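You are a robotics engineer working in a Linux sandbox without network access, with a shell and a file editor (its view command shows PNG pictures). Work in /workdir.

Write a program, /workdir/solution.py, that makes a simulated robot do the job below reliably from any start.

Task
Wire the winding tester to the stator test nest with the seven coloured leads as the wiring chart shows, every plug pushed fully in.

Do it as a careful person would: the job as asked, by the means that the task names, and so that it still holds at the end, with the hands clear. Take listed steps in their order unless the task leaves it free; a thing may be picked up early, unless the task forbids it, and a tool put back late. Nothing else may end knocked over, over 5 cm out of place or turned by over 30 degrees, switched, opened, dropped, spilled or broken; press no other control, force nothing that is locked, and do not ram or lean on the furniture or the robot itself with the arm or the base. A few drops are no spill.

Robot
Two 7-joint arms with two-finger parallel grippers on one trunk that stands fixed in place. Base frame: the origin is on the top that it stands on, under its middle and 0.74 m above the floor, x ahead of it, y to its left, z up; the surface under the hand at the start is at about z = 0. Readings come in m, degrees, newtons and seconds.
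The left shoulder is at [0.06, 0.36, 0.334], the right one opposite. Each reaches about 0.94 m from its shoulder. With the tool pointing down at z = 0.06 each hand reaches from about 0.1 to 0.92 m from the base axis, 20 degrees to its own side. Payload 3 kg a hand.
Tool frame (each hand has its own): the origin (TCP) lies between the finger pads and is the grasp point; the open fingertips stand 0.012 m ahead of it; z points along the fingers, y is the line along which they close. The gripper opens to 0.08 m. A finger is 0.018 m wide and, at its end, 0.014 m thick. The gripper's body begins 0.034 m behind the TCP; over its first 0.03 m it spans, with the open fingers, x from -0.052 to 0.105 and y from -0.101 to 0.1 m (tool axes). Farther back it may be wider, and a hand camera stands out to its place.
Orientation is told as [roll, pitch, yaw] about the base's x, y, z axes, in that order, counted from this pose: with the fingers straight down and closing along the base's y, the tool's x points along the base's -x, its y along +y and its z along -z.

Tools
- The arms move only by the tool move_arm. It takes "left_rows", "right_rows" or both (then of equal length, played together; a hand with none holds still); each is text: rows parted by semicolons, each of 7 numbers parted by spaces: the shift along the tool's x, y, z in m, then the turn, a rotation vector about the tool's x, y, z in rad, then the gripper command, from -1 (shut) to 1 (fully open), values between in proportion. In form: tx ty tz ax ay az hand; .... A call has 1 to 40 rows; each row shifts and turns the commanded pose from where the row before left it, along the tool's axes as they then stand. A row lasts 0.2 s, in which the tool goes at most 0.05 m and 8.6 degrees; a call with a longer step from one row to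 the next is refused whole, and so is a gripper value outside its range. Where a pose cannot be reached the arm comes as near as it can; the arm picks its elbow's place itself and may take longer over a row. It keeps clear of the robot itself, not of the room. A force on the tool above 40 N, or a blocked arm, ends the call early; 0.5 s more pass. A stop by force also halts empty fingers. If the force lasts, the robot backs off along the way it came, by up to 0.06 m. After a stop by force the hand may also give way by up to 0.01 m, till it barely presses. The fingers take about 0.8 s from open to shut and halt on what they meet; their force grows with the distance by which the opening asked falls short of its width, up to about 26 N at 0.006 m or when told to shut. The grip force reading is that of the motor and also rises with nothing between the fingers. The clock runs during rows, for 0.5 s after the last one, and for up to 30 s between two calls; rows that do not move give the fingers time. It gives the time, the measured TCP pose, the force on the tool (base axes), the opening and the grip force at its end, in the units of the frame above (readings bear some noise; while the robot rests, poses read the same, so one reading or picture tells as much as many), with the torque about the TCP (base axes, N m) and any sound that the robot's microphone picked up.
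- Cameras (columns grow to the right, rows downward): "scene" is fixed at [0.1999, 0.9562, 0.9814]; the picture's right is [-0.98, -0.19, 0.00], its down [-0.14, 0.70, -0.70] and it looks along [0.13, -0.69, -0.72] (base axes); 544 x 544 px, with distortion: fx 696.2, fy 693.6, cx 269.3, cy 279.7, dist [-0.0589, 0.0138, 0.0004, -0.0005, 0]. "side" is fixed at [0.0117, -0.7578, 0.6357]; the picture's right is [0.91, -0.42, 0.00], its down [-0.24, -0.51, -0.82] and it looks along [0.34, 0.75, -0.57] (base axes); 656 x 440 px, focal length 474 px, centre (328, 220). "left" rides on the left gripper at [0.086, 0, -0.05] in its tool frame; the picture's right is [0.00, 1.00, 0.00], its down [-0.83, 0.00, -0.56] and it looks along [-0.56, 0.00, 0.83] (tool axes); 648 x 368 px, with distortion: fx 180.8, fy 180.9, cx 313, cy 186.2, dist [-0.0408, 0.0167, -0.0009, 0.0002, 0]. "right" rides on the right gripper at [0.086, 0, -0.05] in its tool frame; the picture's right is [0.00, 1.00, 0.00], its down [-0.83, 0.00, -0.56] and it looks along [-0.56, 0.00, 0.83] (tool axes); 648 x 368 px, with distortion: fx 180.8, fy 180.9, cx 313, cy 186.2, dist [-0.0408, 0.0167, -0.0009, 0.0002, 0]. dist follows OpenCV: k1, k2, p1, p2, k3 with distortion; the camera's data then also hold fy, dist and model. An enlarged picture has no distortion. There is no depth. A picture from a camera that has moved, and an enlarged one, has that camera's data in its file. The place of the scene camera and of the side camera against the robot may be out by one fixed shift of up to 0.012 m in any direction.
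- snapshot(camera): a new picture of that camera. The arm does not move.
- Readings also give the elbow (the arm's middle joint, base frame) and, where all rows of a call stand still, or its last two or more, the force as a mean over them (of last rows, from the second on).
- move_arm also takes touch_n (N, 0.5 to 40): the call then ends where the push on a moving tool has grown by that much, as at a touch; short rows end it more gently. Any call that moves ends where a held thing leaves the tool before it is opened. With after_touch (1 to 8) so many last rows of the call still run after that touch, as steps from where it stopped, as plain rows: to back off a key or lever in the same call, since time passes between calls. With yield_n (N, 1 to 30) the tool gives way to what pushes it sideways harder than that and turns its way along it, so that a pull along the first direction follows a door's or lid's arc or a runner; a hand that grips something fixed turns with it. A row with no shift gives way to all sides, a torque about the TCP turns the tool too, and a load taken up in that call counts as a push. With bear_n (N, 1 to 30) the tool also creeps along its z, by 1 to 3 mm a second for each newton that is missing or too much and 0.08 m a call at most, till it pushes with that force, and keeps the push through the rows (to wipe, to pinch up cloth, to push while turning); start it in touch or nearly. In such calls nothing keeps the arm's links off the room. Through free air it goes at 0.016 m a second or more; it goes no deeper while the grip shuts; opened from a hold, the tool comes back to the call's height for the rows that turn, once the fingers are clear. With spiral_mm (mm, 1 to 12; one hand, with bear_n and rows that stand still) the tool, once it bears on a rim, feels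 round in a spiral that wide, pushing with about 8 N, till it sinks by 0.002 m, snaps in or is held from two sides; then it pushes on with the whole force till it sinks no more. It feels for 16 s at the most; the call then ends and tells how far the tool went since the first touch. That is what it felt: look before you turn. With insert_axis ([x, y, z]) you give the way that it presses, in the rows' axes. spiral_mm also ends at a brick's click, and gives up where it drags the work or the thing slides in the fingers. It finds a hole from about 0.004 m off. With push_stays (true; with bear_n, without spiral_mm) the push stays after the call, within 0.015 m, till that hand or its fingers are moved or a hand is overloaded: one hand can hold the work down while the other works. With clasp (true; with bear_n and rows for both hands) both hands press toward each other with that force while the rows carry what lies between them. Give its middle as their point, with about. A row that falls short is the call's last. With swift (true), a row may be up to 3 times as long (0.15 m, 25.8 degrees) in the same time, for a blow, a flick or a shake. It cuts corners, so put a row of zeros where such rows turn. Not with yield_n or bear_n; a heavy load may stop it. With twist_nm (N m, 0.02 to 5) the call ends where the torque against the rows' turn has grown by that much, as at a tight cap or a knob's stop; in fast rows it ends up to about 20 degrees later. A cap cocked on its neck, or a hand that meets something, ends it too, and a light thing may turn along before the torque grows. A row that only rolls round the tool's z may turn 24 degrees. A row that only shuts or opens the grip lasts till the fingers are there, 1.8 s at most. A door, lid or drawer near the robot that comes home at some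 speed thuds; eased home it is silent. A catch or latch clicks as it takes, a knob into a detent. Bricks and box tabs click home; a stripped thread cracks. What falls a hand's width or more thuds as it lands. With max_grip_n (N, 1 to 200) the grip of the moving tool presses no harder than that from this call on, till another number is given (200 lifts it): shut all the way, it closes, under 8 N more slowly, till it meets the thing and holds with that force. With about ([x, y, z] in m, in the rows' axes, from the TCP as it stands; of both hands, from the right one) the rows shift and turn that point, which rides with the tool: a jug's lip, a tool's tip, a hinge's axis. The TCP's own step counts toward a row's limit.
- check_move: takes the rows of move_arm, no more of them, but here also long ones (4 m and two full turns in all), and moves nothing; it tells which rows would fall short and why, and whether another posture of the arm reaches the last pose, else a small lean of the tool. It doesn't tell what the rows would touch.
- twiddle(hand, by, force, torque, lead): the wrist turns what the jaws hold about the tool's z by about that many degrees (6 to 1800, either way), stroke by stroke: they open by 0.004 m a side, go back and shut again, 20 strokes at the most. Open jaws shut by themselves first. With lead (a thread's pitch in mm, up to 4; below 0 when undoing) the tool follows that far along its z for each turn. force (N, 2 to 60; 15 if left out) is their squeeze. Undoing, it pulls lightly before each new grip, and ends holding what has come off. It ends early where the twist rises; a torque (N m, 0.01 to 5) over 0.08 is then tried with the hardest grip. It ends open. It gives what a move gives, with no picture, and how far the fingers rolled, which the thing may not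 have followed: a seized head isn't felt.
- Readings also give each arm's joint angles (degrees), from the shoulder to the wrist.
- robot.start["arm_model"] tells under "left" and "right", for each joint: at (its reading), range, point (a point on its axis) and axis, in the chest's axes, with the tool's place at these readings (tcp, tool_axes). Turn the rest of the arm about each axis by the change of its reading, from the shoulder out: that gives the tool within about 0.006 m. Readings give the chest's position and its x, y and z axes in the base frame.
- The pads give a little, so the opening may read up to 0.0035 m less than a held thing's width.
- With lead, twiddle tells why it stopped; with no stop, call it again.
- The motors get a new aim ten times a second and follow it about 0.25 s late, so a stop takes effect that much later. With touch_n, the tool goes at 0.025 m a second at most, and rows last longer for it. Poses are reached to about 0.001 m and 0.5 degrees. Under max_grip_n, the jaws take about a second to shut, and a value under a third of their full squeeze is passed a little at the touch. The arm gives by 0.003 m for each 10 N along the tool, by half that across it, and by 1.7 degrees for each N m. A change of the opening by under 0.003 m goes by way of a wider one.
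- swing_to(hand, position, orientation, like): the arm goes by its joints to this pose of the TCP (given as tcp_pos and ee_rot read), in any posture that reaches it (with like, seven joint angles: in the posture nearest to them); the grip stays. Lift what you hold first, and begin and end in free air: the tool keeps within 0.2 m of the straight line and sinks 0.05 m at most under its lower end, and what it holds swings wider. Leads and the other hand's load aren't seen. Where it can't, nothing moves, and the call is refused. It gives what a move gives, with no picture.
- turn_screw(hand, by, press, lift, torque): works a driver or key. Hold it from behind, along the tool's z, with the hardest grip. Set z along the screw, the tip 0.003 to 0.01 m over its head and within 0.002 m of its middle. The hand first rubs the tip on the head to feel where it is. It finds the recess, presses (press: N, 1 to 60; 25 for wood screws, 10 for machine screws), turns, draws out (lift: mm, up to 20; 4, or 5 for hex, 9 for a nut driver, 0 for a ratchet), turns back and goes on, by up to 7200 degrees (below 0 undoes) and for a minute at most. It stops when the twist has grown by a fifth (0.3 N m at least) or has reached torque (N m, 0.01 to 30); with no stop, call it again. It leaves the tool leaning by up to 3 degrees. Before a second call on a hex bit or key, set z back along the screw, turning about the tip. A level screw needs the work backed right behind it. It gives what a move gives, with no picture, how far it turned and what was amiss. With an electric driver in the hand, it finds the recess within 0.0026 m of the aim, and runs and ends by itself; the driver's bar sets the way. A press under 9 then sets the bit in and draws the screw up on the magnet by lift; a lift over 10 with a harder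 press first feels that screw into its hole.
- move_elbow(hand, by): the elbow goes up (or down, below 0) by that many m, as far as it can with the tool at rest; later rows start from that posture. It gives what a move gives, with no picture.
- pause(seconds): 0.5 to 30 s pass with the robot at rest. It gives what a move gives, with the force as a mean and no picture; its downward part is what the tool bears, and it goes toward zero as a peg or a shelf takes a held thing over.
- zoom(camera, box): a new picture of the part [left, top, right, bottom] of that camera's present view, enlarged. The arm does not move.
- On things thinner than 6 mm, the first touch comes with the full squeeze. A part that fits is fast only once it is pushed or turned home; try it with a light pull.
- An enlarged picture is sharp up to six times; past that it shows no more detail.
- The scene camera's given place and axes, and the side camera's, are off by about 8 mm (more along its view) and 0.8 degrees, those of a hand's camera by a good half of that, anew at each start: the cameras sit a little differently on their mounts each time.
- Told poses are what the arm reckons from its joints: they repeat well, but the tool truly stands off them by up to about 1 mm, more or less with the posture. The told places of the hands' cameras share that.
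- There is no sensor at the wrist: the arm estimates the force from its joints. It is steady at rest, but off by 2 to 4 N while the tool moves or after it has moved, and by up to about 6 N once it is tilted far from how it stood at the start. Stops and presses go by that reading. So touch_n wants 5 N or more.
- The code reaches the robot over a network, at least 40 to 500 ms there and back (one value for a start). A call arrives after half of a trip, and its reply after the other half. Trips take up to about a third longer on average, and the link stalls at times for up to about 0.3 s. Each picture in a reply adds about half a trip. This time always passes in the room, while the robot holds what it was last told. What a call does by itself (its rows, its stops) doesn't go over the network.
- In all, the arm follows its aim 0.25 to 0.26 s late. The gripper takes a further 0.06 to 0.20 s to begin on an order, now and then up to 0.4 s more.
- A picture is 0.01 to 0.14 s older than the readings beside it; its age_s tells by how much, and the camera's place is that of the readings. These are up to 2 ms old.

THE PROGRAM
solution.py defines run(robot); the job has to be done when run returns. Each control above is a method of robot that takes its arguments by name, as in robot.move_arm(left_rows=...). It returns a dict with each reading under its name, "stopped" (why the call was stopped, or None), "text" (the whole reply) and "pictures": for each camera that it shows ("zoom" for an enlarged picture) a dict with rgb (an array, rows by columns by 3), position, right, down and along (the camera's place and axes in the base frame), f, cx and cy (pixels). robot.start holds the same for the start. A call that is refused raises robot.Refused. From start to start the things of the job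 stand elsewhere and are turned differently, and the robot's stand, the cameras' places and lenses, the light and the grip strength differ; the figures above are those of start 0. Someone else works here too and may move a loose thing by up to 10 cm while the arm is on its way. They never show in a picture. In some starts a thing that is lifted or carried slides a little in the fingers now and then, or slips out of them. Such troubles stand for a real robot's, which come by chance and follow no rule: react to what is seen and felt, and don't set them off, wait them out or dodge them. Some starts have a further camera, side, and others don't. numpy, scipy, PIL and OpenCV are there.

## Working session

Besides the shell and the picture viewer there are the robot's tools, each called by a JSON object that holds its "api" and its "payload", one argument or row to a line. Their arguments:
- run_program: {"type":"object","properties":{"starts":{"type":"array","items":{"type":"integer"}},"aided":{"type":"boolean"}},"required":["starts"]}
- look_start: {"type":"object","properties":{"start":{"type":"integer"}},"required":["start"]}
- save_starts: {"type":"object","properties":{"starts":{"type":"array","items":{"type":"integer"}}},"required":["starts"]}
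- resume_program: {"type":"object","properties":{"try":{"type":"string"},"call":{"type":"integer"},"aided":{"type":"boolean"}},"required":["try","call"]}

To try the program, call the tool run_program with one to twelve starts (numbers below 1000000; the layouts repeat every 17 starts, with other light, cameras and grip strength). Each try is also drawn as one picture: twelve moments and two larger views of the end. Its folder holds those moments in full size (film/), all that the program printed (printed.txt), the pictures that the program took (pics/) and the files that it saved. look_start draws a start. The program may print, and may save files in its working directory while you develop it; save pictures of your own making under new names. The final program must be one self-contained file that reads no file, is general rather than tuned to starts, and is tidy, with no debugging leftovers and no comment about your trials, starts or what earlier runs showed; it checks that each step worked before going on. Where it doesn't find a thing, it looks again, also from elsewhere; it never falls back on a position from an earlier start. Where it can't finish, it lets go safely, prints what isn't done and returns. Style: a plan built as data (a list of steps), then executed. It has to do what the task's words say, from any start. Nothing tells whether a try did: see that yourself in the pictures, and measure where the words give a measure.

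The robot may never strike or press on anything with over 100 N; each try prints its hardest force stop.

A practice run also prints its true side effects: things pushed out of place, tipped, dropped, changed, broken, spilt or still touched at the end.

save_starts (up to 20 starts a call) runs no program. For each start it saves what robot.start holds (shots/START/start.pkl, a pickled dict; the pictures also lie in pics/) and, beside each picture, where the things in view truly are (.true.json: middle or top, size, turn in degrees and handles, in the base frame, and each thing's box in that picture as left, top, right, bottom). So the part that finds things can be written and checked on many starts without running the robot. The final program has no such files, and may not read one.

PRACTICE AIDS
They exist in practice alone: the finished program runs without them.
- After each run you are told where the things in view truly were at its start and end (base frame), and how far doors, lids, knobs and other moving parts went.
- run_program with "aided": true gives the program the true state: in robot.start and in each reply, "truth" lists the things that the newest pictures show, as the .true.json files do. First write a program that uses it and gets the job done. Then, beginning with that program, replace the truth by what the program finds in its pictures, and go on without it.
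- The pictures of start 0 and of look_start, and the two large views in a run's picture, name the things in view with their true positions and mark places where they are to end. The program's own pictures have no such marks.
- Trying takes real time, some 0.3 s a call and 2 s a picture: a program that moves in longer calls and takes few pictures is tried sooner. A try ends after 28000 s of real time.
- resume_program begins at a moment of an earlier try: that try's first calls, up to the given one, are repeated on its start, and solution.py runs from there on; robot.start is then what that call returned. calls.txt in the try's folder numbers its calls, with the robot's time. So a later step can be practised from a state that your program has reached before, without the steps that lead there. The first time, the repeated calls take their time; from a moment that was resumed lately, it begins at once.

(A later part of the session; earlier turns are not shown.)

```bash
cd /workdir; sed -n 1,330p src/f_job.py
```

```text
# ---------------------------------------------------------------- the job

GRIP_BACK, GRIP_HEIGHT, GRIP_PITCH = 0.0235, 0.0185, -16.0
CARRY_HEIGHT, HOVER_HEIGHT, TRAVEL_HEIGHT = 0.088, 0.115, 0.22
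STANDOFF, MARGIN = PIN_LENGTH + 0.008, 0.007
BESIDE_PLUG = 0.019  # the opening at which the fingers fit between neighbouring plugs
TUG = 12  # newtons; a lead that pulls back harder has caught on something
ATTEMPTS, ROUNDS = 6, 3


def plug_grip(face, yaw):
    """The tool pose that holds a level plug by the rear of its body."""
    return Pose(face - GRIP_BACK * heading(yaw) + (GRIP_HEIGHT - PLUG_RADIUS) * UP, yaw, GRIP_PITCH)


def is_plug(width):
    return 0.0105 < width < 0.0138


@dataclass
class End:
    """A loose end: its plug (None if hidden), and the lead's course with the run from the plug's face."""
    colour: str
    plug: Plug
    course: np.ndarray
    run: np.ndarray


@dataclass
class Hold:
    """A grip on a loose end, `run` from its face, with the hand turned from the lead's way by flip and skew."""
    end: End
    pose: Pose
    opening: float
    run: float
    flip: float = 0.0
    skew: float = 0.0
    whole: bool = False  # whether to lift the whole lead and lay both its ends anew


class Job:
    """The steps of the plan and what they have found out."""

    def __init__(self, robot):
        self.hands = {side: Hand(robot, side) for side in SIGN}
        self.hand = self.hands["left"]
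        self.room = self.map = self.held = None
        self.order = COLOURS
        self.setbacks = 0
        self.random = np.random.default_rng(0)

    # ------------------------------------------------------------ moving about

    def travel(self, hand, goal):
        """To a pose by way of a height that is clear of everything on the bench."""
        here = hand.pose
        hand.go(here.at_height(max(here.at[2], TRAVEL_HEIGHT)), goal.at_height(max(goal.at[2], TRAVEL_HEIGHT)), goal)

    def rise(self, hand):
        hand.move(hand.pose.at_height(max(hand.pose.at[2], TRAVEL_HEIGHT)))

    def park(self, hand):
        goal = Pose([0.32, 0.62 * hand.sign, 0.42])
        if np.linalg.norm(hand.pose.at - goal.at) > 0.02:
            self.rise(hand)
            hand.go(goal)

    def use(self, hand):
        """Give this hand the bench to itself."""
        self.park(self.hands[OTHER[hand.side]])
        self.hand = hand

    def free(self, hand, *path, margin=MARGIN):
        """Whether the hand keeps within its range and off all obstacles along the path."""
        if max(hand.strain(pose) for pose in path) > 1 or self.room.clearance(path[0], path[-1]) < margin:
            return False
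        poses = hand.steps(path, 0.03, 15)
        return max(hand.strain(pose) for pose in poses) <= 1 and self.room.clearance(*poses) >= margin

    def approach(self, hand):
        """Give this hand the bench and bring it in over it."""
        self.use(hand)
        if abs(hand.pose.at[1]) > 0.6:
            self.travel(hand, Pose([0.35, 0.2 * hand.sign, 0.31]))

    def descend(self, grip):
        """Lower the open fingers to what they are to grip."""
        self.hand.go(grip.moved(0.022 * UP))
        self.hand.move(grip, step=0.004, touch_n=12)
        if self.hand.pose.at[2] > grip.at[2] + 0.006:
            raise Trouble("the fingers came down on something")

    def let_go(self):
        """After a step that went wrong: put down what the working hand holds and lift the hand clear."""
        hand, here = self.hand, self.hand.pose
        for back in (0, 0.05, 0.1) if self.held else ():
            above = here.moved(-back * self.room.front.inward)
            low = above.at_height(min(here.at[2], 0.03))
            if self.room.clearance(above, low) > 0.003:
                hand.move(above, low, step=0.02, touch_n=TUG)
                self.shed()
                break
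        self.held = None
        hand.grip(max(hand.opening, BESIDE_PLUG))
        self.rise(hand)

    # ------------------------------------------------------------ looking

    def overlook(self, place):
        """A picture of the bench from each hand, the two held to the left and right of a place."""
        views, nudge = [], self.random.uniform(-1, 1, 3) * [0.015, 0.04, 0.01] * min(self.setbacks, 3)
        for hand in (self.hand, self.hands[OTHER[self.hand.side]]):
            if hand.pose.at[2] < TRAVEL_HEIGHT - 0.01:
                self.rise(hand)
            hand.swing(Pose(place + nudge + [0, 0.21 * hand.sign, 0.31], 0, 20))
            log("swung", hand.side, hand.reply["time_s"], hand.read("joint angles"))  #dbg
            views.append(hand.look(hand.pose.at * LEVEL - [0.045, 0, 0], 1.55))
        return views

    def find_boxes(self):
        """Find both rows of sockets; the nest is the green box."""
        rough = [row for view in self.overlook(np.array([0.33, 0, 0])) for row in find_rows(view)]
        guesses = [panel.middle for _, panel in sorted(rough, key=lambda row: -row[0])]
        guesses += [np.array([0.45, y, SOCKET_HEIGHT]) for y in (0.1, -0.1, 0.28, -0.28)]
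        rows = []
        for (back, z), guess in product(((0.1, 0.15), (0.07, 0.16), (0.15, 0.15)), guesses):
            if len(rows) < 2 and all(np.linalg.norm(guess - panel.middle) > 0.15 for _, panel in rows):
                self.use(self.hands["left" if guess[1] < 0 else "right"])
                self.hand.opening = 0.025
                self.travel(self.hand, Pose([guess[0] - back, np.clip(guess[1], -0.26, 0.26), z], 0, -15))
                view = self.hand.look(guess, 1.9)
                for panel in filter(None, (whole_row(view, row) for _, row in find_rows(view))):
                    if all(np.linalg.norm(panel.middle - known.middle) > 0.2 for _, known in rows):
                        rows.append((greenness(view, panel), panel))
                log("rows", guess, rows)  #dbg
        rows.sort(key=lambda row: row[0])
        if len(rows) != 2 or rows[1][0] - rows[0][0] < 0.1:
            raise Trouble("the sockets of the tester and the nest are not in view")
        self.room = Room({"tester": rows[0][1], "nest": rows[1][1]})

    def calibrate(self):
        """Look at the sockets from several sides, to place them and the hand cameras exactly."""
        room, views = self.room, []
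        for hand in (self.hand, self.hands[OTHER[self.hand.side]]):
            self.use(hand)
            hand.opening = 0.025
            aside = np.clip(room.aside(np.array([0.45, -0.1 * hand.sign, 0])), -0.16, 0.16)
            stations = [(0, 25, 0.09, 0.19, 0), (-40, -15, 0.14, 0.15, 0), (0, -15, 0.1, 0.13, 0),
                        (30, -15, 0.14, 0.15, 0.1), (0, -10, 0.1, 0.16, 0.2)]
            for k, (yaw, pitch, back, z, along) in enumerate(stations):
                target = room.place(0, aside + along * hand.sign, SOCKET_HEIGHT)
                yaw = room.front.yaw + yaw * hand.sign
                pose = Pose(target - back * heading(yaw), yaw, pitch).at_height(z)
                if hand.strain(pose) < 1:
                    hand.go(pose) if k else self.travel(hand, pose)
                    views.append((hand.side, hand.look(target, 2.0)))
        panels = room.panels
        for reach in (0.012, 0.003):
            sightings = [(side, view, box, sights) for (side, view), box in product(views, panels)
                         if (sights := sight_sockets(view, panels[box], reach))]
            if {record[k] for record in sightings for k in (0, 2)} != {*SIGN, *LABELS}:
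                raise Trouble("the sockets do not show in the pictures")
            panels, mounts, misfit = adjust(sightings, panels)
        log("boxes", panels, mounts, misfit, " ".join(s[0][0] + s[2][0] + str(len(s[3])) for s in sightings))  #dbg
        if misfit > 0.001:
            raise Trouble("the pictures of the sockets do not agree")
        self.room = Room(panels)
        for side, hand in self.hands.items():
            hand.mount = mounts[side]

    def survey(self):
        """Map the bench in front of the boxes."""
        views = self.overlook(self.room.place(-0.118, 0))
        self.map = Map(views, self.room, self.room.place(-0.17, 0), np.array([0.27, 0.6]), 0.001)
        self.map.shown = []  #dbg

    def loose_ends(self, colour):
        """The ends of a lead that are not plugged in, as far as the map shows them."""
        count, anchor, ends = len(self.room.open_boxes(colour)), self.room.anchor(colour), []
        for plug in self.map.plugs(colour, count + 1):
            cable = self.map.trace(colour, plug.point(-PLUG_LENGTH), plug.yaw + 180)
            if len(cable) > (4 if plug.score > 0.8 else 15):
                run = PLUG_LENGTH + TRACE_STEP * np.arange(-5, len(cable))
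                ends.append(End(colour, plug, np.r_[plug.point(-run[:5, None]) * LEVEL, cable], run))
        if not ends and anchor is not None:
            cable = self.map.trace(colour, self.map.flatten(anchor), self.room.front.yaw + 180)
            if len(cable) > 12:
                run = PLUG_LENGTH + CABLE_LENGTH - TRACE_STEP * np.arange(len(cable))
                ends.append(End(colour, None, cable[::-1], run[::-1]))
        self.map.shown += ends[:count]  #dbg
        return ends[:count]

    def close_look(self, point):
        return Map([self.hand.look(point, 3)], self.room, point, np.array([0.06, 0.06]), 0.0005)

    def find_leads(self):
        """Sort the leads, those nearest to the boxes first: the ones that are in will come to lie over them."""
        self.survey()
        depths = {colour: [self.room.depth(end.course).mean() for end in self.loose_ends(colour)] for colour in COLOURS}
        self.order = sorted(COLOURS, key=lambda colour: -max(depths[colour], default=0))
        log("order", self.order, dump(self.map))  #dbg

    # ------------------------------------------------------------ making the plugs easy to get at

    def spread_leads(self):
        """While no plug is in yet, lay the plugs that the hand could not get at later where it can."""
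        shifts = dict.fromkeys(COLOURS, 0)
        while hold := self.next_to_spread([colour for colour in COLOURS if shifts[colour] < 3]):
            shifts[hold.end.colour] += 1
            self.shift(hold)

    def next_to_spread(self, colours):
        """A hold on the first of these leads with a plug that would be hemmed in when its turn comes."""
        self.survey()
        for count, colour in enumerate(self.order):
            if colour in colours:
                later, ends = Room(self.room.panels, self.order[:count]), self.loose_ends(colour)
                awkward = [end for end in ends if later.depth(end.plug.face) > -0.165
                           and later.clearance(plug_grip(end.plug.face, end.plug.yaw)) < MARGIN + 0.004]
                if awkward or len(ends) == 1:
                    log("== spread", colour, self.hand.reply["time_s"], [e.plug for e in ends], len(awkward), dump(self.map))  #dbg
                    if hold := self.choose_hold(awkward, ends):
                        return hold
        return None

    def holds(self, end):
        """Ways to grip a loose end by its plug or its cable, as (cost, hold)."""
        bench, anchor = self.map, self.room.anchor(end.colour)
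        yaws, others = bearing(-np.gradient(end.course, axis=0)), bench.others(end.colour)
        own = bench.mean(cv2.dilate(bench.shares[end.colour], disc(3)), end.course, yaws, [-8, -4, 0, 4, 8], [0])
        on_plug = end.run < BODY_LENGTH - 0.008
        on_cable = (end.run > PLUG_LENGTH + 0.01) & (end.run < CABLE_LENGTH - (0 if anchor is None else 0.05))
        hanging = np.min([np.full(len(yaws), 0.04), *(plug.distance(end.course) for plug in self.room.plugs(0.11))], axis=0)
        for skew in (0, -28, 28, -52, 52, -65, 65):
            opening = 0.015 + 0.022 * np.tan(np.radians(abs(skew)))
            half = 500 * opening + 16
            mess = bench.mean(others, end.course, yaws + skew, range(-10, 11, 4), np.linspace(-half, half, 25))
            costs = (np.maximum(end.run, 0.05) + 2 * mess + 2.2 * (opening - 0.015) + 0.2 * (1 - own) + 5 * (0.04 - hanging)
                     + 0.04 * self.setbacks * self.random.random(len(yaws)))
            usable = np.flatnonzero((on_cable | on_plug & (abs(skew) < 40)) & (own > 0.4))
            for k, flip, (pitch, z) in product(usable, (0, 180), ((0, 0.0132), (GRIP_PITCH, 0.0152))):
                pose = Pose(end.course[k], yaws[k] + skew + flip, pitch).at_height(z)
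                yield (costs[k] + 0.0001 * flip - 0.0005 * pitch,
                       Hold(end, pose, opening + 0.011 * on_plug[k], end.run[k], flip, skew))

    def choose_hold(self, ends, whole_by=()):
        """The best hold on one of the ends, or near one of `whole_by` for the whole lead; None if there is none."""
        holds = [option for end in ends for option in self.holds(end)]
        holds += [(cost + (0.14 if len(ends) == 1 else -0.03), replace(hold, whole=True))
                  for end in whole_by for cost, hold in self.holds(end) if hold.run < 0.12]
        options = [(cost + 0.05 * hand.strain(hold.pose), hand, hold) for cost, hold in holds for hand in self.hands.values()]
        limit, placeless = 0.9, set()
        for _, hand, hold in sorted(options, key=lambda option: option[0]):
            above = hold.pose.at_height(TRAVEL_HEIGHT)
            kind = (hand.side, id(hold.end), hold.flip, hold.whole, round(hold.run / 0.06))
            if (kind not in placeless and hand.strain(hold.pose) < limit
                    and self.free(hand, hold.pose, above, margin=MARGIN + 0.003)):
                if not any(self.resting_places(hand, hold)):
                    placeless.add(kind)
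                    continue
                self.approach(hand)
                if hand.can(above, hold.pose):
                    return hold
                limit -= 0.05
        return None

    def shift(self, hold):
        """Lift a loose end and lay it where the fingers can get at the plug."""
        hand, colour = self.hand, hold.end.colour
        log("shift", hand.side, hold.pose, round(hold.run, 3), hold.flip, hold.skew, hold.whole)  #dbg
        hand.opening = hold.opening
        grip = self.find_cable(colour, hold.pose, hold.pose.yaw - hold.skew)
        if not self.free(hand, grip, grip.at_height(HOVER_HEIGHT), margin=MARGIN - 0.003):
            raise Trouble(f"the {colour} lead is out of the hand's reach")
        hand.go(grip.at_height(HOVER_HEIGHT))
        self.descend(grip)
        self.held, width = colour, hand.grip(0)
        log("cable grip", width, hand.pose.at - grip.at)  #dbg
        if width < 0.0012:
            raise Trouble(f"the fingers missed the {colour} lead")
        self.lay_down(replace(hold, pose=hand.pose))

    def find_cable(self, colour, grip, yaw):
        """The grip, set on the cable as two close pictures show it: a cable may arch above the bench."""
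        shifts, heights, turns = (a.ravel() for a in np.meshgrid(
            np.arange(-0.025, 0.0251, 0.0005), np.arange(0.002, 0.04, 0.0015), np.arange(-18, 19, 9)))
        places = grip.at * LEVEL + shifts[:, None] * heading(yaw + 90) + heights[:, None] * UP
        scores = -4 * abs(shifts) - 3 * heights
        for k, aside in enumerate((0.025, -0.025)):
            pose = grip.at_height(0.135).moved(aside * heading(yaw + 90))
            self.hand.go(pose) if k else self.travel(self.hand, pose)
            bench = self.close_look(grip.at * LEVEL)
            dump(bench, None, "close")  #dbg
            scores += bench.mean(bench.shares[colour], bench.flatten(places, bench.views[0]), yaw + turns,
                                 range(-10, 11, 4), [-2.5, -1.5, 0, 1.5, 2.5]) / 2
        best = scores.argmax()
        log("cable", shifts[best], heights[best], scores[best])  #dbg
        if scores[best] < 0.3:
            raise Trouble(f"the {colour} lead is no longer there")
        return replace(grip, at=places[best]).at_height(max(grip.at[2], heights[best] + 0.006))

    def awkwardness(self, colour, faces, yaws):
        """How bad it would be for the plug to lie at each of these places, once all sockets are filled."""
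        room, bench = Room(self.room.panels, COLOURS), self.map
        palms = np.array([faces - back * heading(yaws) + side * heading(yaws + 90) + 0.04 * UP
                          for back, side in ((0.03, -0.105), (0.03, -0.05), (0.03, 0), (0.03, 0.05), (0.03, 0.105), (0.14, 0))])
        plugs, cables = (cv2.blur(image, (9, 9)) for image in (bench.bulky(colour), bench.others(colour)))
        return (4 * np.maximum(0.04 - room.distance(palms).min(0), 0) + 0.3 * np.maximum(room.depth(faces) + 0.13, 0)
                + 1.5 * bench.mean(plugs + 0.15 * cables, faces, yaws, range(-50, 21, 10), range(-40, 41, 10))
                + 0.3 * bench.mean(plugs, faces, yaws, range(-200, -59, 10), [-8, 0, 8]))

    def resting_places(self, hand, hold):
        """The hand's paths that lay a held end where the fingers can get at its plug, the best first."""
        room, start, end, run, flip = self.room, hold.pose, hold.end, hold.run, hold.flip
        face, anchor = end.plug.face if end.plug else end.course[0], room.anchor(end.colour)
        depths, asides, yaws = (a.ravel() for a in np.meshgrid(
            np.arange(-0.28, -0.03, 0.012), np.arange(-0.46, 0.461, 0.02), start.yaw - flip + np.arange(-90, 91, 10.0)))
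        spots, heights = room.place(depths, asides), np.full(len(yaws), np.clip(run + 0.015, CARRY_HEIGHT, 0.24))
        if anchor is None:
            anchor, leash = start.at, np.inf
        else:
            traced = end.run[-1] - run + np.linalg.norm(end.course[-1] - anchor)
            leash = min(traced - 0.02, PLUG_LENGTH + CABLE_LENGTH - run - 0.035)
        spare = leash ** 2 - np.sum(((spots - anchor) * LEVEL) ** 2, axis=1)
        heights = np.minimum(heights, anchor[2] + np.sqrt(np.maximum(spare, 0)))

        # A plug that is not lifted off the bench trails behind the hand.
        trails = np.minimum(np.clip(1.3 * (run - heights), 0, run), np.linalg.norm((face - spots) * LEVEL, axis=1))
```

```bash
cd /workdir; sed -n 331,620p src/f_job.py; cat dev/dbg.py dev/show.sh dev/fake.py dev/runinfo.py
```

```text
        yaws = np.where(trails > 0.03, bearing(face - spots), yaws)
        faces = spots + trails[:, None] * heading(yaws)
        drops = faces - np.minimum(run, trails + 0.16)[:, None] * heading(yaws)
        tops = np.where(trails[:, None] > 0.03, spots, faces - min(run, 0.04) * heading(yaws)) + heights[:, None] * UP
        fars = faces - (LEAD_LENGTH - 0.02) * heading(yaws)

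        costs = (self.awkwardness(end.colour, faces, yaws) + 0.15 * np.linalg.norm((faces - face) * LEVEL, axis=1)
                 + 0.0002 * abs(wrap(yaws + flip - start.yaw)) + 0.02 * self.setbacks * self.random.random(len(yaws)))
        if hold.whole:
            costs += self.awkwardness(end.colour, fars, yaws + 180)
            costs[(depths > -0.1) | (abs(room.depth(fars) + 0.19) > 0.09) | (abs(room.aside(fars)) > 0.46)] = np.inf
        else:
            # The springy cable keeps the plug only where it points on along the rest of the lead.
            costs += 0.0012 * abs(wrap(yaws - bearing(drops - end.course[np.argmin(abs(end.run - run - 0.25))])))
            costs += 0.5 * np.maximum(np.linalg.norm(faces - end.course[-1], axis=1) - end.run[-1], 0)
            costs[(spare < 0) | (np.linalg.norm(drops - anchor, axis=1) > leash)] = np.inf
        for k in np.argsort(costs)[:min(np.isfinite(costs).sum(), 3000)]:
            hoist = [fars[k] + 0.03 * heading(yaws[k]) + (LEAD_LENGTH - run) * UP] if hold.whole else []
            path = [start.at_height(max(start.at[2], 0.07)),
                    *(Pose(at, yaws[k] + flip, start.pitch if run < PLUG_LENGTH else 0)
                      for at in (*hoist, tops[k], drops[k] + 0.026 * UP, drops[k] + 0.13 * UP))]
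            if (max(hand.strain(pose) for pose in path[1:]) < 0.95 and abs(hand.unwound(path[1]).yaw - hand.unwound(start).yaw) < 150
                    and min(other.strain(plug_grip(faces[k], yaws[k])) for other in self.hands.values()) < 0.75
                    and self.room.clearance(*path[1:]) > MARGIN and self.free(hand, *path, margin=MARGIN - 0.004)):
                self.chosen = round(costs[k], 3), faces[k], yaws[k]  #dbg
                yield path

    def lay_down(self, hold):
        hand = self.hand
        path = next((path for path in islice(self.resting_places(hand, hold), 100) if hand.can(*path)), None)
        if not path:
            raise Trouble(f"there is no place for the {self.held} lead")
        log("lay", *self.chosen, *path[1:-1])  #dbg
        guard = {"touch_n": TUG} if self.room.filled else {}
        hand.go(*path[:-2], step=0.022, angle=6, **guard)
        hand.go(path[-2], step=0.012, **guard)
        self.shed()

    def shed(self):
        """Open wide and rise, till no cable stays hanging on a finger."""
        hand, low, colour, self.held = self.hand, self.hand.pose, self.held, None
        window = np.stack(np.meshgrid(np.arange(0.016, 0.032, 0.0005), np.arange(-0.04, 0.04, 0.0005), [0.012]), -1)[:, :, 0]
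        for swerve in (0, 1, -1):
            if swerve:
                hand.move(low.at_height(0.045), step=0.02)
                hand.move(low.at_height(0.045).moved(0.02 * swerve * heading(low.yaw + 90)), step=0.004, touch_n=12)
            hand.grip(0.056)
            hand.move(hand.pose.at_height(0.13), step=0.025)
            rgb = hand.look(hand.pose.at, 3).sample(hand.pose.at + window @ hand.pose.axes.T)
            share = lead_colours(rgb, np.median(rgb, axis=(0, 1)))[colour]
            thick = cv2.morphologyEx(share, cv2.MORPH_OPEN, np.ones((7, 7), np.uint8))
            log("shed", swerve, thick.max(0).min(), thick.mean())  #dbg
            if thick.max(0).min() < 0.5:
                return

    # ------------------------------------------------------------ plugging in

    def connect(self, colour):
        """Plug in both ends of a lead, first shifting an end whose plug the fingers cannot get at."""
        for count in range(8):
            if not self.room.open_boxes(colour):
                return
            self.survey()
            ends = self.loose_ends(colour)
            log("==", colour, self.hand.reply["time_s"], [(e.plug, len(e.course)) for e in ends], dump(self.map))  #dbg
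            if not ends:
                raise Trouble(f"the {colour} lead is not in view")
            stubborn = count == 0 and self.setbacks % 3 == 2
            if not stubborn and (choice := self.choose_plug(ends)):
                self.plug_in(*choice)
            elif hold := self.choose_hold(ends):
                self.shift(hold)
            else:
                raise Trouble(f"neither hand can get at the {colour} lead")
        if self.room.open_boxes(colour):
            raise Trouble(f"the {colour} lead does not come to lie where its plug can be gripped")

    def lies_free(self, bench, plug):
        """Whether nothing lies over a plug, and no other plug where the fingers go beside it."""
        beside = bench.mean(bench.bulky(plug.colour), plug.face, plug.yaw,
                            range(-36, -11, 3), [*range(-28, -9, 2), *range(10, 29, 2)])[0]
        over = bench.mean(bench.others(plug.colour), plug.face, plug.yaw, range(-44, 1, 2), [-3, 0, 3])[0]
        log("lies", plug.colour, round(beside, 3), round(over, 3))  #dbg
        return beside < 0.03 and over < 0.06

    def route(self, hand, grip, colour, box):
        """The way from a gripped plug to the air in front of its socket, or None."""
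        room, anchor = self.room, self.room.anchor(colour)
        panel = room.panels[box]
        ready = plug_grip(room.socket(colour, box) - STANDOFF * panel.inward, panel.yaw)
        for z, depth in product((CARRY_HEIGHT, 0.135), (-0.19, -0.15, -0.11) if anchor is None else (-0.13, -0.09)):
            lifted = grip.at_height(z)
            drawn = lifted.moved(min(0, depth - room.depth(grip.at)) * panel.inward)
            if anchor is not None and np.linalg.norm(drawn.at - anchor) > CABLE_LENGTH - 0.02:
                drawn = lifted.moved((drawn.at - lifted.at) / 2 + 0.1 * (anchor - drawn.at) * LEVEL)
            before = ready.moved((depth - room.depth(ready.at)) * panel.inward).at_height(z)
            path = [lifted, drawn, before, ready.at_height(CARRY_HEIGHT)]
            if hand.strain(ready) <= 1 and self.free(hand, *path):
                return path
        return None

    def choose_plug(self, ends):
        """The hand, plug and box for a plug that can be taken as it lies, or None."""
        room, colour, options = self.room, ends[0].colour, []
        for end, hand in product(ends, self.hands.values()):
            if end.plug and self.lies_free(self.map, end.plug):
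                grip, boxes = plug_grip(end.plug.face, end.plug.yaw), room.open_boxes(colour)
                box = boxes[0] if room.aside(end.course[0]) > room.aside(end.course[-1]) else boxes[-1]
                if self.free(hand, grip, grip.at_height(TRAVEL_HEIGHT), margin=MARGIN + 0.003):
                    path = self.route(hand, grip, colour, box)
                    if path:
                        swing = abs(hand.unwound(grip).yaw - hand.unwound(path[-1]).yaw)
                        cost = (hand.strain(grip) + hand.strain(path[-1]) + swing / 100 - 8 * room.depth(grip.at)
                                + self.setbacks * self.random.random())
                        options.append((cost, hand, end, box, [grip.at_height(TRAVEL_HEIGHT), grip, *path]))
        for _, hand, end, box, path in sorted(options, key=lambda option: option[0]):
            self.approach(hand)
            if hand.can(*path):
                return end, box
        return None

    def pick(self, plug):
        """Look at a plug from close by and grip it."""
        hand = self.hand
        hand.opening = 0.025
        self.travel(hand, plug_grip(plug.face, plug.yaw).at_height(HOVER_HEIGHT))
        for _ in range(3):
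            bench = self.close_look(plug.point(-0.016))
            seen = min(bench.plugs(plug.colour, 2), default=None, key=lambda p: np.linalg.norm(p.face - plug.face))
            log("hover", plug, seen, truth(hand, plug.colour), dump(bench, seen, "close"))  #dbg
            if seen is None or abs(wrap(seen.yaw - plug.yaw)) > 45:
                raise Trouble(f"the {plug.colour} plug is no longer there")
            seen.face = seen.point(-0.003)
            settled = np.linalg.norm(seen.face - plug.face) < 0.008 and abs(wrap(seen.yaw - plug.yaw)) < 8
            plug, grip = seen, plug_grip(seen.face, seen.yaw)
            if not self.free(hand, grip, grip.at_height(HOVER_HEIGHT), margin=MARGIN - 0.002):
                raise Trouble(f"the {plug.colour} plug is out of the hand's reach")
            hand.go(grip.at_height(HOVER_HEIGHT))
            if settled:
                break
        self.lies_free(bench, plug)  #dbg
        self.descend(grip)
        self.held, width = plug.colour, hand.grip(0)
        log("grip", width, hand.pose.at - grip.at, hand.read("ft_force"), hand.read("joint angles"))  #dbg
        if not is_plug(width):
            raise Trouble(f"the fingers did not close on the {plug.colour} plug alone")
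        return grip

    def plug_in(self, end, box):
        """Take a plug to its socket, push it in and see that it sits."""
        hand, room, colour = self.hand, self.room, end.colour
        path = self.route(hand, self.pick(end.plug), colour, box)
        if not path:
            raise Trouble(f"there is no free way for the {colour} plug")
        ready = path[-1].at_height(plug_grip(room.socket(colour, box), 0).at[2])
        guard = {} if room.anchor(colour) is None else {"touch_n": TUG}
        hand.go(path[0], step=0.02, **guard)
        hand.go(*path[1:], step=0.03, angle=6, **guard)
        hand.go(ready, step=0.012, **guard)
        hand.look(hand.pose.at, 4)  #dbg
        log("held", held_truth(hand, colour), hand.read("width"), hand.read("ft_force"), hand.reply["time_s"])  #dbg
        if not is_plug(hand.read("width")):
            raise Trouble(f"the {colour} plug slipped in the fingers")
        if not self.insert(ready.moved(STANDOFF * room.panels[box].inward)):
            hand.go(ready.moved(-0.01 * room.panels[box].inward), path[-2], step=0.02)
            self.lay_down(Hold(replace(end, plug=Plug(colour, hand.pose.at, 0)), hand.pose, 0, GRIP_BACK))
            raise Trouble(f"the {colour} plug does not go into socket {label(colour, box)}")
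        room.filled.add((colour, box))
        self.leave_plug()
        self.inspect(box, LABELS[box].index(label(colour, box)))

    def push(self, seat, force):
        """Push the held plug along its axis till it resists; returns whether its pin is in the socket."""
        hand, inward = self.hand, heading(seat.yaw)
        stopped = hand.move(seat.moved(0.010 * inward), step=0.0015, touch_n=force)
        log("push", bool(stopped), hand.pose.at - seat.at, hand.read("ft_force"), hand.reply.get("heard"), hand.read("width"))  #dbg
        return "snap" in str(hand.reply.get("heard")) or (hand.pose.at - seat.at) @ inward > -0.007

    def insert(self, seat):
        """Push the held plug into its socket, feeling round for the hole if the pin meets the rim."""
        hand, inward = self.hand, heading(seat.yaw)
        if self.push(seat, 18):
            return True
        hand.go(seat.moved(((hand.pose.at - seat.at) @ inward - 0.003) * inward))
        hand.move(hand.pose, hand.pose, bear_n=18, spiral_mm=6, insert_axis=list(inward @ hand.pose.axes))
        log("spiral", hand.pose.at - seat.at, hand.reply["stopped"], hand.reply.get("heard"), hand.reply["text"][-300:].replace("\n", " "))  #dbg
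        return "snap" in str(hand.reply.get("heard")) or (hand.pose.at - seat.at) @ inward > -0.009

    def leave_plug(self):
        """Let go of a plug in its socket and lift the fingers out from between its neighbours."""
        hand, inward, self.held = self.hand, heading(self.hand.pose.yaw), None
        hand.release_pressing(0.002 * inward, BESIDE_PLUG)
        log("release", hand.pose.at, hand.reply["stopped"], hand.reply.get("heard"), hand.read("width"))  #dbg
        hand.go(hand.pose.moved(0.02 * UP), step=0.01)
        hand.go(hand.pose.moved(0.1 * UP - 0.01 * inward))

    # ------------------------------------------------------------ checking

    def gaps(self, box, index):
        """Look down on the plugs about a socket; returns how far each stands out, by colour."""
        panel, gaps = self.room.panels[box], {}
        target = panel.socket(index) - 0.03 * panel.inward
        above = Pose(target + 0.04 * panel.inward, panel.yaw, 12).at_height(0.19)
        if np.linalg.norm(self.hand.pose.at - above.at) < 0.11:
            self.hand.go(above)
        else:
            self.travel(self.hand, above)
        view = self.hand.look(target, 4)
        for colour in COLOURS:
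            if (colour, box) in self.room.filled and abs(LABELS[box].index(label(colour, box)) - index) <= 2:
                gaps[colour] = plug_gap(view, panel, self.room.socket(colour, box), colour)
        log("gaps", box, {c: g and round(float(g) * 1000, 1) for c, g in gaps.items()})  #dbg
        self.room.filled -= {(colour, box) for colour, gap in gaps.items() if gap is None}
        gaps = {colour: gap for colour, gap in gaps.items() if gap is not None}
        flush = min(sorted(gaps.values())[(len(gaps) - 1) // 2], 0.0012) if gaps else 0
        return {colour: gap - flush for colour, gap in gaps.items()}

    def inspect(self, box, index):
        """Press home the plugs about a socket that stand out, and strike off those that are not in it."""
        pressed = []
        while True:
            gaps = self.gaps(box, index)
            proud = [colour for colour, gap in gaps.items() if gap > (0.0006, 0.001, 0.001, 1)[pressed.count(colour)]]
            if not proud:
                break
            pressed.append(proud[0])
            self.press(proud[0], box, gaps[proud[0]])
        for colour, gap in gaps.items():
            if gap > 0.0015:
                raise Trouble(f"the {colour} plug does not go fully into socket {label(colour, box)}")

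    def press(self, colour, box, gap):
        """Grip a plug that stands out of its socket and push it home."""
        hand, panel = self.hand, self.room.panels[box]
        seat = plug_grip(self.room.socket(colour, box), panel.yaw).moved(-0.003 * UP)
        grip = seat.moved(-min(gap, PIN_LENGTH - 0.003) * panel.inward)
        hand.opening = BESIDE_PLUG
        hand.go(grip.at_height(0.15))
        self.descend(grip)
        log("press", colour, box, gap)  #dbg
        if is_plug(hand.grip(0)):
            self.push(seat, 26)
        self.leave_plug()

    def inspect_box(self, box):
        """See that every plug on a box is still in, and fully."""
        panel = self.room.panels[box]
        self.approach(min(self.hands.values(), key=lambda hand: hand.strain(plug_grip(panel.middle, panel.yaw))))
        for index in (1.5, 4.5):
            self.inspect(box, index)

    def withdraw(self):
        for hand in (self.hand, self.hands[OTHER[self.hand.side]]):
            self.park(hand)


# ---------------------------------------------------------------- the plan

def execute(job, plan):
    """Carry out the steps in turn, each anew after a setback; returns the troubles of those that did not work."""
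    troubles = []
    for step, *details in plan:
        for job.setbacks in range(ATTEMPTS):
            try:
                step(job, *details)
                break
            except (Trouble, job.hand.robot.Refused) as trouble:
                log("TROUBLE", trouble)  #dbg
                if job.setbacks == ATTEMPTS - 1:
                    troubles.append(str(trouble))
                job.let_go()
    return troubles


def run(robot):
    job = Job(robot)
    chart_picture(job)  #dbg
    troubles = execute(job, [(Job.find_boxes,)]) or execute(job, [(Job.calibrate,)])
    if not troubles:
        execute(job, [(Job.find_leads,), (Job.spread_leads,)])
        for _ in range(ROUNDS):
            plan = [(Job.connect, colour) for colour in job.order] + [(Job.inspect_box, box) for box in LABELS]
            troubles = execute(job, plan)
            if not troubles and len(job.room.filled) == 2 * len(CHART):
                break
    troubles += execute(job, [(Job.withdraw,)])
    troubles += [f"the {colour} lead is not in socket {label(colour, box)} of the {box}"
                 for colour, box in product(COLOURS, LABELS) if not job.room or (colour, box) not in job.room.filled]
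    print("\n".join(f"Not done: {trouble}." for trouble in troubles) or "All seven leads are in, every plug fully.")


_LOG = open('log.txt', 'w')
_N = [0]
def _f(x):
    if isinstance(x, np.ndarray): return np.round(x, 4).tolist()
    if isinstance(x, (float, np.floating)): return round(float(x), 4)
    if isinstance(x, Pose): return 'Pose(%s y%.1f p%.1f r%.1f)' % (_f(x.at), x.yaw, x.pitch, x.roll)
    if isinstance(x, Plug): return 'Plug(%s y%.1f s%.2f)' % (_f(x.face[:2]), x.yaw, x.score)
    if isinstance(x, Panel): return 'Panel(%s y%.2f)' % (_f(x.middle), x.yaw)
    if isinstance(x, (list, tuple)): return [_f(v) for v in x]
    if isinstance(x, dict): return {k: _f(v) for k, v in x.items()}
    return x
def log(*a):
    print(*[_f(x) for x in a], file=_LOG, flush=True)
def truth(hand, c):
    return [(t['centre'], t.get('tilt')) for t in hand.truth if c in t['name'] and 'plug' in t['name']]
def held_truth(hand, c):
    p = hand.pose; R = turn(0, 0, p.yaw)
    return [((np.array(a) - p.at) @ R * 1000, b) for a, b in truth(hand, c) if np.linalg.norm(np.array(a) - p.at) < 0.05]
_BGR = {'red':(0,0,255),'yellow':(0,255,255),'blue':(255,80,0),'white':(255,255,255),'black':(255,0,255),'orange':(0,140,255),'green':(0,255,0)}
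def dump(m, plug=None, name='map'):
    im = np.clip(m.rgb[:, :, ::-1] * 1.3, 0, 255).astype(np.uint8).copy()
    px = lambda p: tuple(int(round(x)) for x in ((p[:2] - m.low) / m.step)[::-1])
    ends = getattr(m, 'shown', [])
    for e in ends:
        for p in e.course: cv2.circle(im, px(p), 1, (255, 255, 0), -1)
    for p in [e.plug for e in ends] + [plug]:
        if p is None: continue
        l = heading(p.yaw + 90) * 0.009
        cv2.polylines(im, [np.array([px(p.face+l), px(p.point(0.014)), px(p.face-l), px(p.point(-0.032)-l), px(p.point(-0.032)+l)])], True, _BGR[p.colour], 1)
    _N[0] += 1
    f = '%s_%03d.jpg' % (name, _N[0])
    cv2.imwrite(f, im[::-1, ::-1], [cv2.IMWRITE_JPEG_QUALITY, 92])
    return f
_LOOKS = open('looks.txt', 'w')
def log_look(hand, target):
    import sys
    p = hand.pose
    print([sys._getframe(2).f_code.co_name, hand.side, _f(p.at), _f(p.yaw), _f(p.pitch), _f(p.roll), float(hand.read('width')), _f(np.asarray(target))], file=_LOOKS, flush=True)
def chart_picture(job):
    h = job.hand
    h.move(Pose([0.40, 0.16, 0.33], 0, -10), Pose([0.38, 0.05, 0.25], 0, -40))
    h.look(np.array([0.6, 0.1, 0.2]), 1.6)
    h.move(Pose([0.40, 0.2, 0.33], 0, 0))
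#!/bin/bash
# show.sh RUNDIR [from] [to]
grep -v '^lies\|^swung\|^inspect' /workdir/runs/$1/log.txt | sed -E "s/[][']//g; s/stopped in row [0-9]+ \([a-z]+ hand\): //; s/\(the readings are.*//; s/, / /g; s/(^|[^0-9])0\.([0-9])/\1.\2/g" | cut -c1-${W:-190} | sed -n "${2:-1},${3:-400}p"
# offline dry run of the planning code on a recorded survey
import sys,glob; sys.path.insert(0,'/workdir/dev')
from off import *
import runinfo,os
import off
os.chdir('/tmp'); exec(open('/workdir/dev/dbg.py').read(),off.__dict__)
def log(*a): print(*[off._f(x) for x in a])
off.log=log
class R:
    class Refused(Exception): pass
    def __init__(s,start): s.start=pickle.load(open(f'/workdir/shots/{start}/start.pkl','rb'))
def job_for(run,start,k=0):
    room,mounts=runinfo.info(run,globals())
    fs=[f for f in runinfo.zooms(run) if abs(json.load(open(f[:-4]+'.json'))['position'][2]-0.386)<0.02][2:]
    views=[]
    for f in fs[2*k:2*k+2]:
        v=view(f); views.append(view(f,mounts['left' if room.aside(v.tool.at)>0 else 'right'],0.025))
    j=Job(R(start)); j.room=room; j.map=Map(views,room,room.place(-0.17,0),np.array([0.27,0.6]),0.001); j.map.shown=[]
    j.survey=lambda:None
    def approach(h): j.hand=h
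    j.approach=approach
    for h in j.hands.values(): h.can=lambda *p:True; h.go=lambda *p,**k:None
    j.shed=lambda:None
    return j
def put(h,p):
    h.reply=dict(h.reply); h.reply[h.side+'_tcp_pos']=p.at; h.reply[h.side+'_ee_rot']=[p.roll,p.pitch,p.yaw]
if __name__=='__main__':
    for s in (0,1,3,6):
        t=time.time(); j=job_for(f'009_start{s}',s); j.find_leads(); left=list(COLOURS)
        while hold:=j.next_to_spread(left):
            left.remove(hold.end.colour); log('  hold',j.hand.side,hold.pose,hold.run,hold.flip,hold.skew,hold.whole); put(j.hand,hold.pose); j.held=hold.end.colour
            try: j.lay_down(hold)
            except Trouble as e: print(e)
        print('t',time.time()-t)
import re,ast,numpy as np
def info(run,G):
    l=[x for x in open(f'/workdir/runs/{run}/log.txt') if x.startswith('boxes')][-1]
    n=[float(x) for x in re.findall(r'-?\d+\.\d+(?:e-?\d+)?',l)]
    room=G['Room']({'tester':G['Panel'](np.array(n[0:3]),n[3]),'nest':G['Panel'](np.array(n[4:7]),n[7])})
    return room,{'left':np.array(n[8:14]),'right':np.array(n[14:20])}
def zooms(run):
    import glob
    fs=sorted(glob.glob(f'/workdir/runs/{run}/pics/*_zoom.png'),key=lambda f:int(f.split('/')[-1].split('_')[0]))
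    return fs
def side_of(f,G):
    import json
    return json.load(open(f[:-4]+'.json'))
```

```bash
cd /workdir; grep -c . runs/011_start*/log.txt; dev/show.sh 011_start13 | grep -v '^held\|^release\|^hover\|^push\|^grip\|^shed\|^cable' | head -90
```

```text
runs/011_start1/log.txt:278
runs/011_start10/log.txt:1022
runs/011_start11/log.txt:413
runs/011_start13/log.txt:2097
runs/011_start5/log.txt:3952
runs/011_start6/log.txt:382
rows .444 .242 .045 
rows .444 -.038 .045 .33 Panel(.444 -.038 .045 y-1.50)
rows .45 .238 .045 .33 Panel(.444 -.038 .045 y-1.50)
rows .45 .28 .045 .33 Panel(.444 -.038 .045 y-1.50)
rows .45 -.28 .045 .33 Panel(.444 -.038 .045 y-1.50)
rows .444 .242 .045 .33 Panel(.444 -.038 .045 y-1.50) .0756 Panel(.444 .242 .045 y1.50)
boxes {tester: Panel(.4482 .2397 .0447 y-.01) nest: Panel(.4482 -.0402 .0447 y.01)} {left: -.0037 .0019 -.0021 -.0052 .0064 -.0036 right: -.0042 .0053 -.011 .0085 -.0059 -.0032} .0002 rt3 rn
order black orange blue yellow green red white map_001.jpg
== spread black 105.9 Plug(.4431 -.2672 y-87.4 s.99) Plug(.4193 .3023 y93.2 s.54) 2 map_002.jpg
shift right Pose(.4421 -.2452 .0132 y92.6 p.0 r.0) .022 180 0 False
lay .064 .3602 -.3203 .0 -107.7 Pose(.3669 -.2993 .088 y72.3 p-.3 r.0) Pose(.3669 -.2993 .026 y72.3 p-.3 r.0)
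== spread black 136.3 Plug(.3604 -.321 y-109.7 s1.00) 0 map_005.jpg
shift left Pose(.3804 -.2624 .0152 y-103.7 p-16.0 r.0) .062 0 0 True
lay .032 .3362 -.3203 .0 -73.5 Pose(.188 .1802 .51 y-73.5 p.0 r.0) Pose(.3249 -.2819 .088 y-73.5 p.0 r.0) Pose(.3186 -.2608 .026 y-73.5 p.0 r.0)
== spread orange 179.8 Plug(.3941 .4876 y92.0 s.98) Plug(.4206 -.0846 y-87.2 s.97) 1 map_008.jpg
shift left Pose(.3962 .4256 .0132 y266.0 p.0 r.0) .062 180 0 True
lay .23 .3362 .2597 .0 -284.0 Pose(.2099 -.2468 .51 y-104.0 p.0 r.0) Pose(.3265 .2209 .088 y-104.0 p.0 r.0) Pose(.3212 .1996 .026 y-104.0 p.0 r.0)
== spread orange 227.8 Plug(.2739 -.2974 y-76.2 s1.00) Plug(.3358 .2608 y73.7 s.99) 1 map_011.jpg
shift right Pose(.3296 .2397 .0132 y73.7 p.0 r.0) .022 0 0 False
lay .045 .1682 .2197 .0 113.6 Pose(.177 .1996 .088 y113.6 p-.1 r.0) Pose(.177 .1996 .026 y113.6 p-.1 r.0)
== spread blue 261.0 Plug(.3622 -.1997 y-92.4 s1.00) Plug(.3699 .371 y96.6 s.99) 2 map_014.jpg
shift left Pose(.3628 -.1857 .0132 y-120.4 p.0 r.0) .014 0 -28 True
lay .162 .2402 -.0403 .0 -100.5 Pose(.3353 .473 .558 y-100.5 p-.1 r.0) Pose(.2428 -.0265 .088 y-100.5 p-.1 r.0) Pose(.2428 -.0265 .026 y-100.5 p-.1 r.0)
== spread yellow 306.9 Plug(.3278 -.1663 y-90.0 s.99) Plug(.3267 .3995 y74.3 s.99) 1 map_017.jpg
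shift left Pose(.3278 -.1523 .0132 y-90.0 p.0 r.0) .014 0 0 False
lay .045 .2162 -.1803 .0 -109.9 Pose(.221 -.1671 .088 y-109.9 p-.1 r.0) Pose(.221 -.1671 .026 y-109.9 p-.1 r.0)
== black 344.5 Plug(.323 -.3219 y-69.2 s1.00) 66 Plug(.2394 .2391 y87.7 s.94) 66 map_020.jpg
gaps nest {black: .2}
== black 383.2 Plug(.2389 .2351 y88.1 s.92) 66 map_022.jpg
gaps tester {black: -.3}
== orange 430.0 Plug(.2661 -.3186 y-94.5 s1.00) 66 Plug(.1659 .2275 y112.5 s.97) 66 map_024.jpg
gaps nest {black: .4 orange: .3}
== orange 470.7 Plug(.1626 .2267 y103.9 s.98) 66 map_026.jpg
gaps tester {black: -.3 orange: -.4}
== blue 519.9 Plug(.2496 -.0385 y-108.4 s.99) 66 Plug(.3311 .522 y92.5 s.99) 66 map_028.jpg
shift left Pose(.3317 .508 .0132 y92.5 p.0 r.0) .014 0 0 False
lay .024 .3482 .5197 .0 92.6 Pose(.3488 .5058 .088 y92.6 p-.2 r.0) Pose(.3488 .5058 .026 y92.6 p-.2 r.0)
== blue 555.6 Plug(.2498 -.0348 y-107.5 s.99) 66 Plug(.3523 .5224 y91.2 s.99) 66 map_031.jpg
shift left Pose(.3526 .5084 .0132 y91.2 p.0 r.0) .014 0 0 False
lay .021 .3482 .5397 .0 90.8 Pose(.3484 .5257 .088 y90.8 p-.4 r.0) Pose(.3484 .5257 .026 y90.8 p-.4 r.0)
== blue 589.5 Plug(.251 -.0108 y-108.2 s1.00) 66 Plug(.3485 .5434 y96.3 s.98) 66 map_034.jpg
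shift left Pose(.35 .5295 .0132 y96.3 p.0 r.0) .014 0 0 False
lay .014 .3362 .5597 .0 96.1 Pose(.3377 .5458 .088 y96.1 p.1 r.0) Pose(.3377 .5458 .026 y96.1 p.1 r.0)
== blue 623.7 Plug(.2529 .005 y-109.9 s.99) 66 Plug(.3396 .563 y94.1 s.98) 66 map_037.jpg
shift left Pose(.3406 .5491 .0132 y94.1 p.0 r.0) .014 0 0 False
lay .012 .3362 .5597 .0 94.0 Pose(.3372 .5458 .088 y94.0 p.2 r.0) Pose(.3372 .5458 .026 y94.0 p.2 r.0)
== blue 658.8 Plug(.2525 .0052 y-110.7 s.99) 66 Plug(.3363 .5633 y95.0 s.98) 66 map_040.jpg
shift left Pose(.3375 .5494 .0132 y95.0 p.0 r.0) .014 0 0 False
lay .014 .3362 .5597 .0 95.3 Pose(.3375 .5458 .088 y95.3 p.2 r.0) Pose(.3375 .5458 .026 y95.3 p.2 r.0)
== blue 693.1 Plug(.2523 .0029 y-110.1 s.99) 66 Plug(.3406 .5615 y94.0 s.99) 66 map_043.jpg
shift left Pose(.3416 .5476 .0132 y94.0 p.0 r.0) .014 0 0 False
lay .013 .3362 .5597 .0 94.2 Pose(.3372 .5458 .088 y94.2 p.0 r.0) Pose(.3372 .5458 .026 y94.2 p.0 r.0)
== blue 727.1 Plug(.2521 .0031 y-110.6 s.99) 66 Plug(.3392 .5628 y92.5 s.98) 66 map_046.jpg
shift left Pose(.3399 .5488 .0132 y92.5 p.0 r.0) .014 0 0 False
lay .011 .3362 .5597 .0 92.7 Pose(.3368 .5458 .088 y92.7 p-.1 r.0) Pose(.3368 .5458 .026 y92.7 p-.1 r.0)
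== blue 761.1 Plug(.2521 .003 y-110.3 s.99) 66 Plug(.3363 .5631 y92.2 s.99) 66 map_049.jpg
shift left Pose(.3368 .5491 .0132 y92.2 p.0 r.0) .014 0 0 False
lay .01 .3362 .5597 .0 91.9 Pose(.3367 .5457 .088 y91.9 p.3 r.0) Pose(.3367 .5457 .026 y91.9 p.3 r.0)
TROUBLE the blue lead does not come to lie where its plug can be gripped
== blue 796.6 Plug(.2524 .0028 y-109.8 s.99) 66 Plug(.3378 .5628 y92.2 s.98) 66 map_052.jpg
shift left Pose(.3383 .5488 .0132 y92.2 p.0 r.0) .014 0 0 False
lay .021 .3482 .5597 .0 92.1 Pose(.3487 .5457 .088 y92.1 p-.1 r.0) Pose(.3487 .5457 .026 y92.1 p-.1 r.0)
== blue 830.2 Plug(.252 .0034 y-110.6 s.99) 66 Plug(.3511 .5618 y89.7 s.98) 66 map_055.jpg
shift left Pose(.351 .5478 .0132 y89.7 p.0 r.0) .014 0 0 False
lay .024 .3482 .5597 .0 89.3 Pose(.348 .5457 .088 y89.3 p.1 r.0) Pose(.348 .5457 .026 y89.3 p.1 r.0)
== blue 864.2 Plug(.2521 .0029 y-110.3 s.99) 66 Plug(.3506 .5625 y88.8 s.98) 66 map_058.jpg
shift left Pose(.3501 .5406 .0132 y88.8 p.0 r.0) .022 0 0 False
lay .02 .3482 .5597 .0 88.9 Pose(.3478 .5377 .088 y88.9 p-.1 r.0) Pose(.3478 .5377 .026 y88.9 p-.1 r.0)
== blue 898.0 Plug(.2523 .0035 y-110.0 s.99) 66 Plug(.3493 .5627 y89.3 s.98) 66 map_061.jpg
shift left Pose(.3492 .5487 .0132 y89.3 p.0 r.0) .014 0 0 False
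lay .019 .3482 .5597 .0 89.1 Pose(.348 .5457 .088 y89.1 p-.1 r.0) Pose(.348 .5457 .026 y89.1 p-.1 r.0)
== blue 932.6 Plug(.2521 .0035 y-110.9 s.99) 66 Plug(.3495 .5617 y90.2 s.98) 66 map_064.jpg
shift left Pose(.3496 .5397 .0132 y90.2 p.0 r.0) .022 0 0 False
lay .023 .3242 .5597 .0 100.3 Pose(.3281 .5381 .088 y100.3 p.3 r.0) Pose(.3281 .5381 .026 y100.3 p.3 r.0)
== blue 967.7 Plug(.2524 .0032 y-109.9 s.99) 66 Plug(.3289 .5621 y96.1 s.99) 66 map_067.jpg
shift left Pose(.3304 .5481 .0132 y96.1 p.0 r.0) .014 0 0 False
lay .027 .3242 .5597 .0 106.1 Pose(.3281 .5463 .088 y106.1 p.2 r.0) Pose(.3281 .5463 .026 y106.1 p.2 r.0)
== blue 1002.1 Plug(.2525 .0029 y-109.8 s.99) 66 Plug(.3292 .5619 y96.8 s.98) 66 map_070.jpg
shift left Pose(.3318 .5401 .0132 y96.8 p.0 r.0) .022 0 0 False
lay .023 .3482 .5597 .0 86.8 Pose(.347 .5378 .088 y86.8 p.2 r.0) Pose(.347 .5378 .026 y86.8 p.2 r.0)
== blue 1036.4 Plug(.2518 .0036 y-111.4 s.99) 66 Plug(.349 .5626 y87.1 s.98) 66 map_073.jpg
shift left Pose(.3479 .5406 .0132 y87.1 p.0 r.0) .022 0 0 False
lay .022 .3482 .5597 .0 87.1 Pose(.3471 .5378 .088 y87.1 p.1 r.0) Pose(.3471 .5378 .026 y87.1 p.1 r.0)
TROUBLE the blue lead does not come to lie where its plug can be gripped
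== blue 1074.0 Plug(.2523 .0037 y-110.7 s.99) 66 Plug(.3496 .5631 y87.4 s.98) 66 map_076.jpg
shift left Pose(.3464 .4932 .0132 y87.4 p.0 r.0) .07 0 0 False
lay .028 .3482 .5597 .0 87.7 Pose(.3466 .5198 .088 y87.7 p.0 r.0) Pose(.3454 .4898 .026 y87.7 p.0 r.0)
== blue 1113.7 Plug(.2461 .0328 y-125.9 s1.00) 66 Plug(.3431 .5619 y95.2 s.99) 66 map_079.jpg
shift left Pose(.3487 .5002 .0132 y95.2 p.0 r.0) .062 0 0 False
lay .027 .3362 .5397 .0 105.4 Pose(.3468 .5012 .088 y105.4 p.0 r.0) Pose(.3527 .48 .026 y105.4 p.0 r.0)
```

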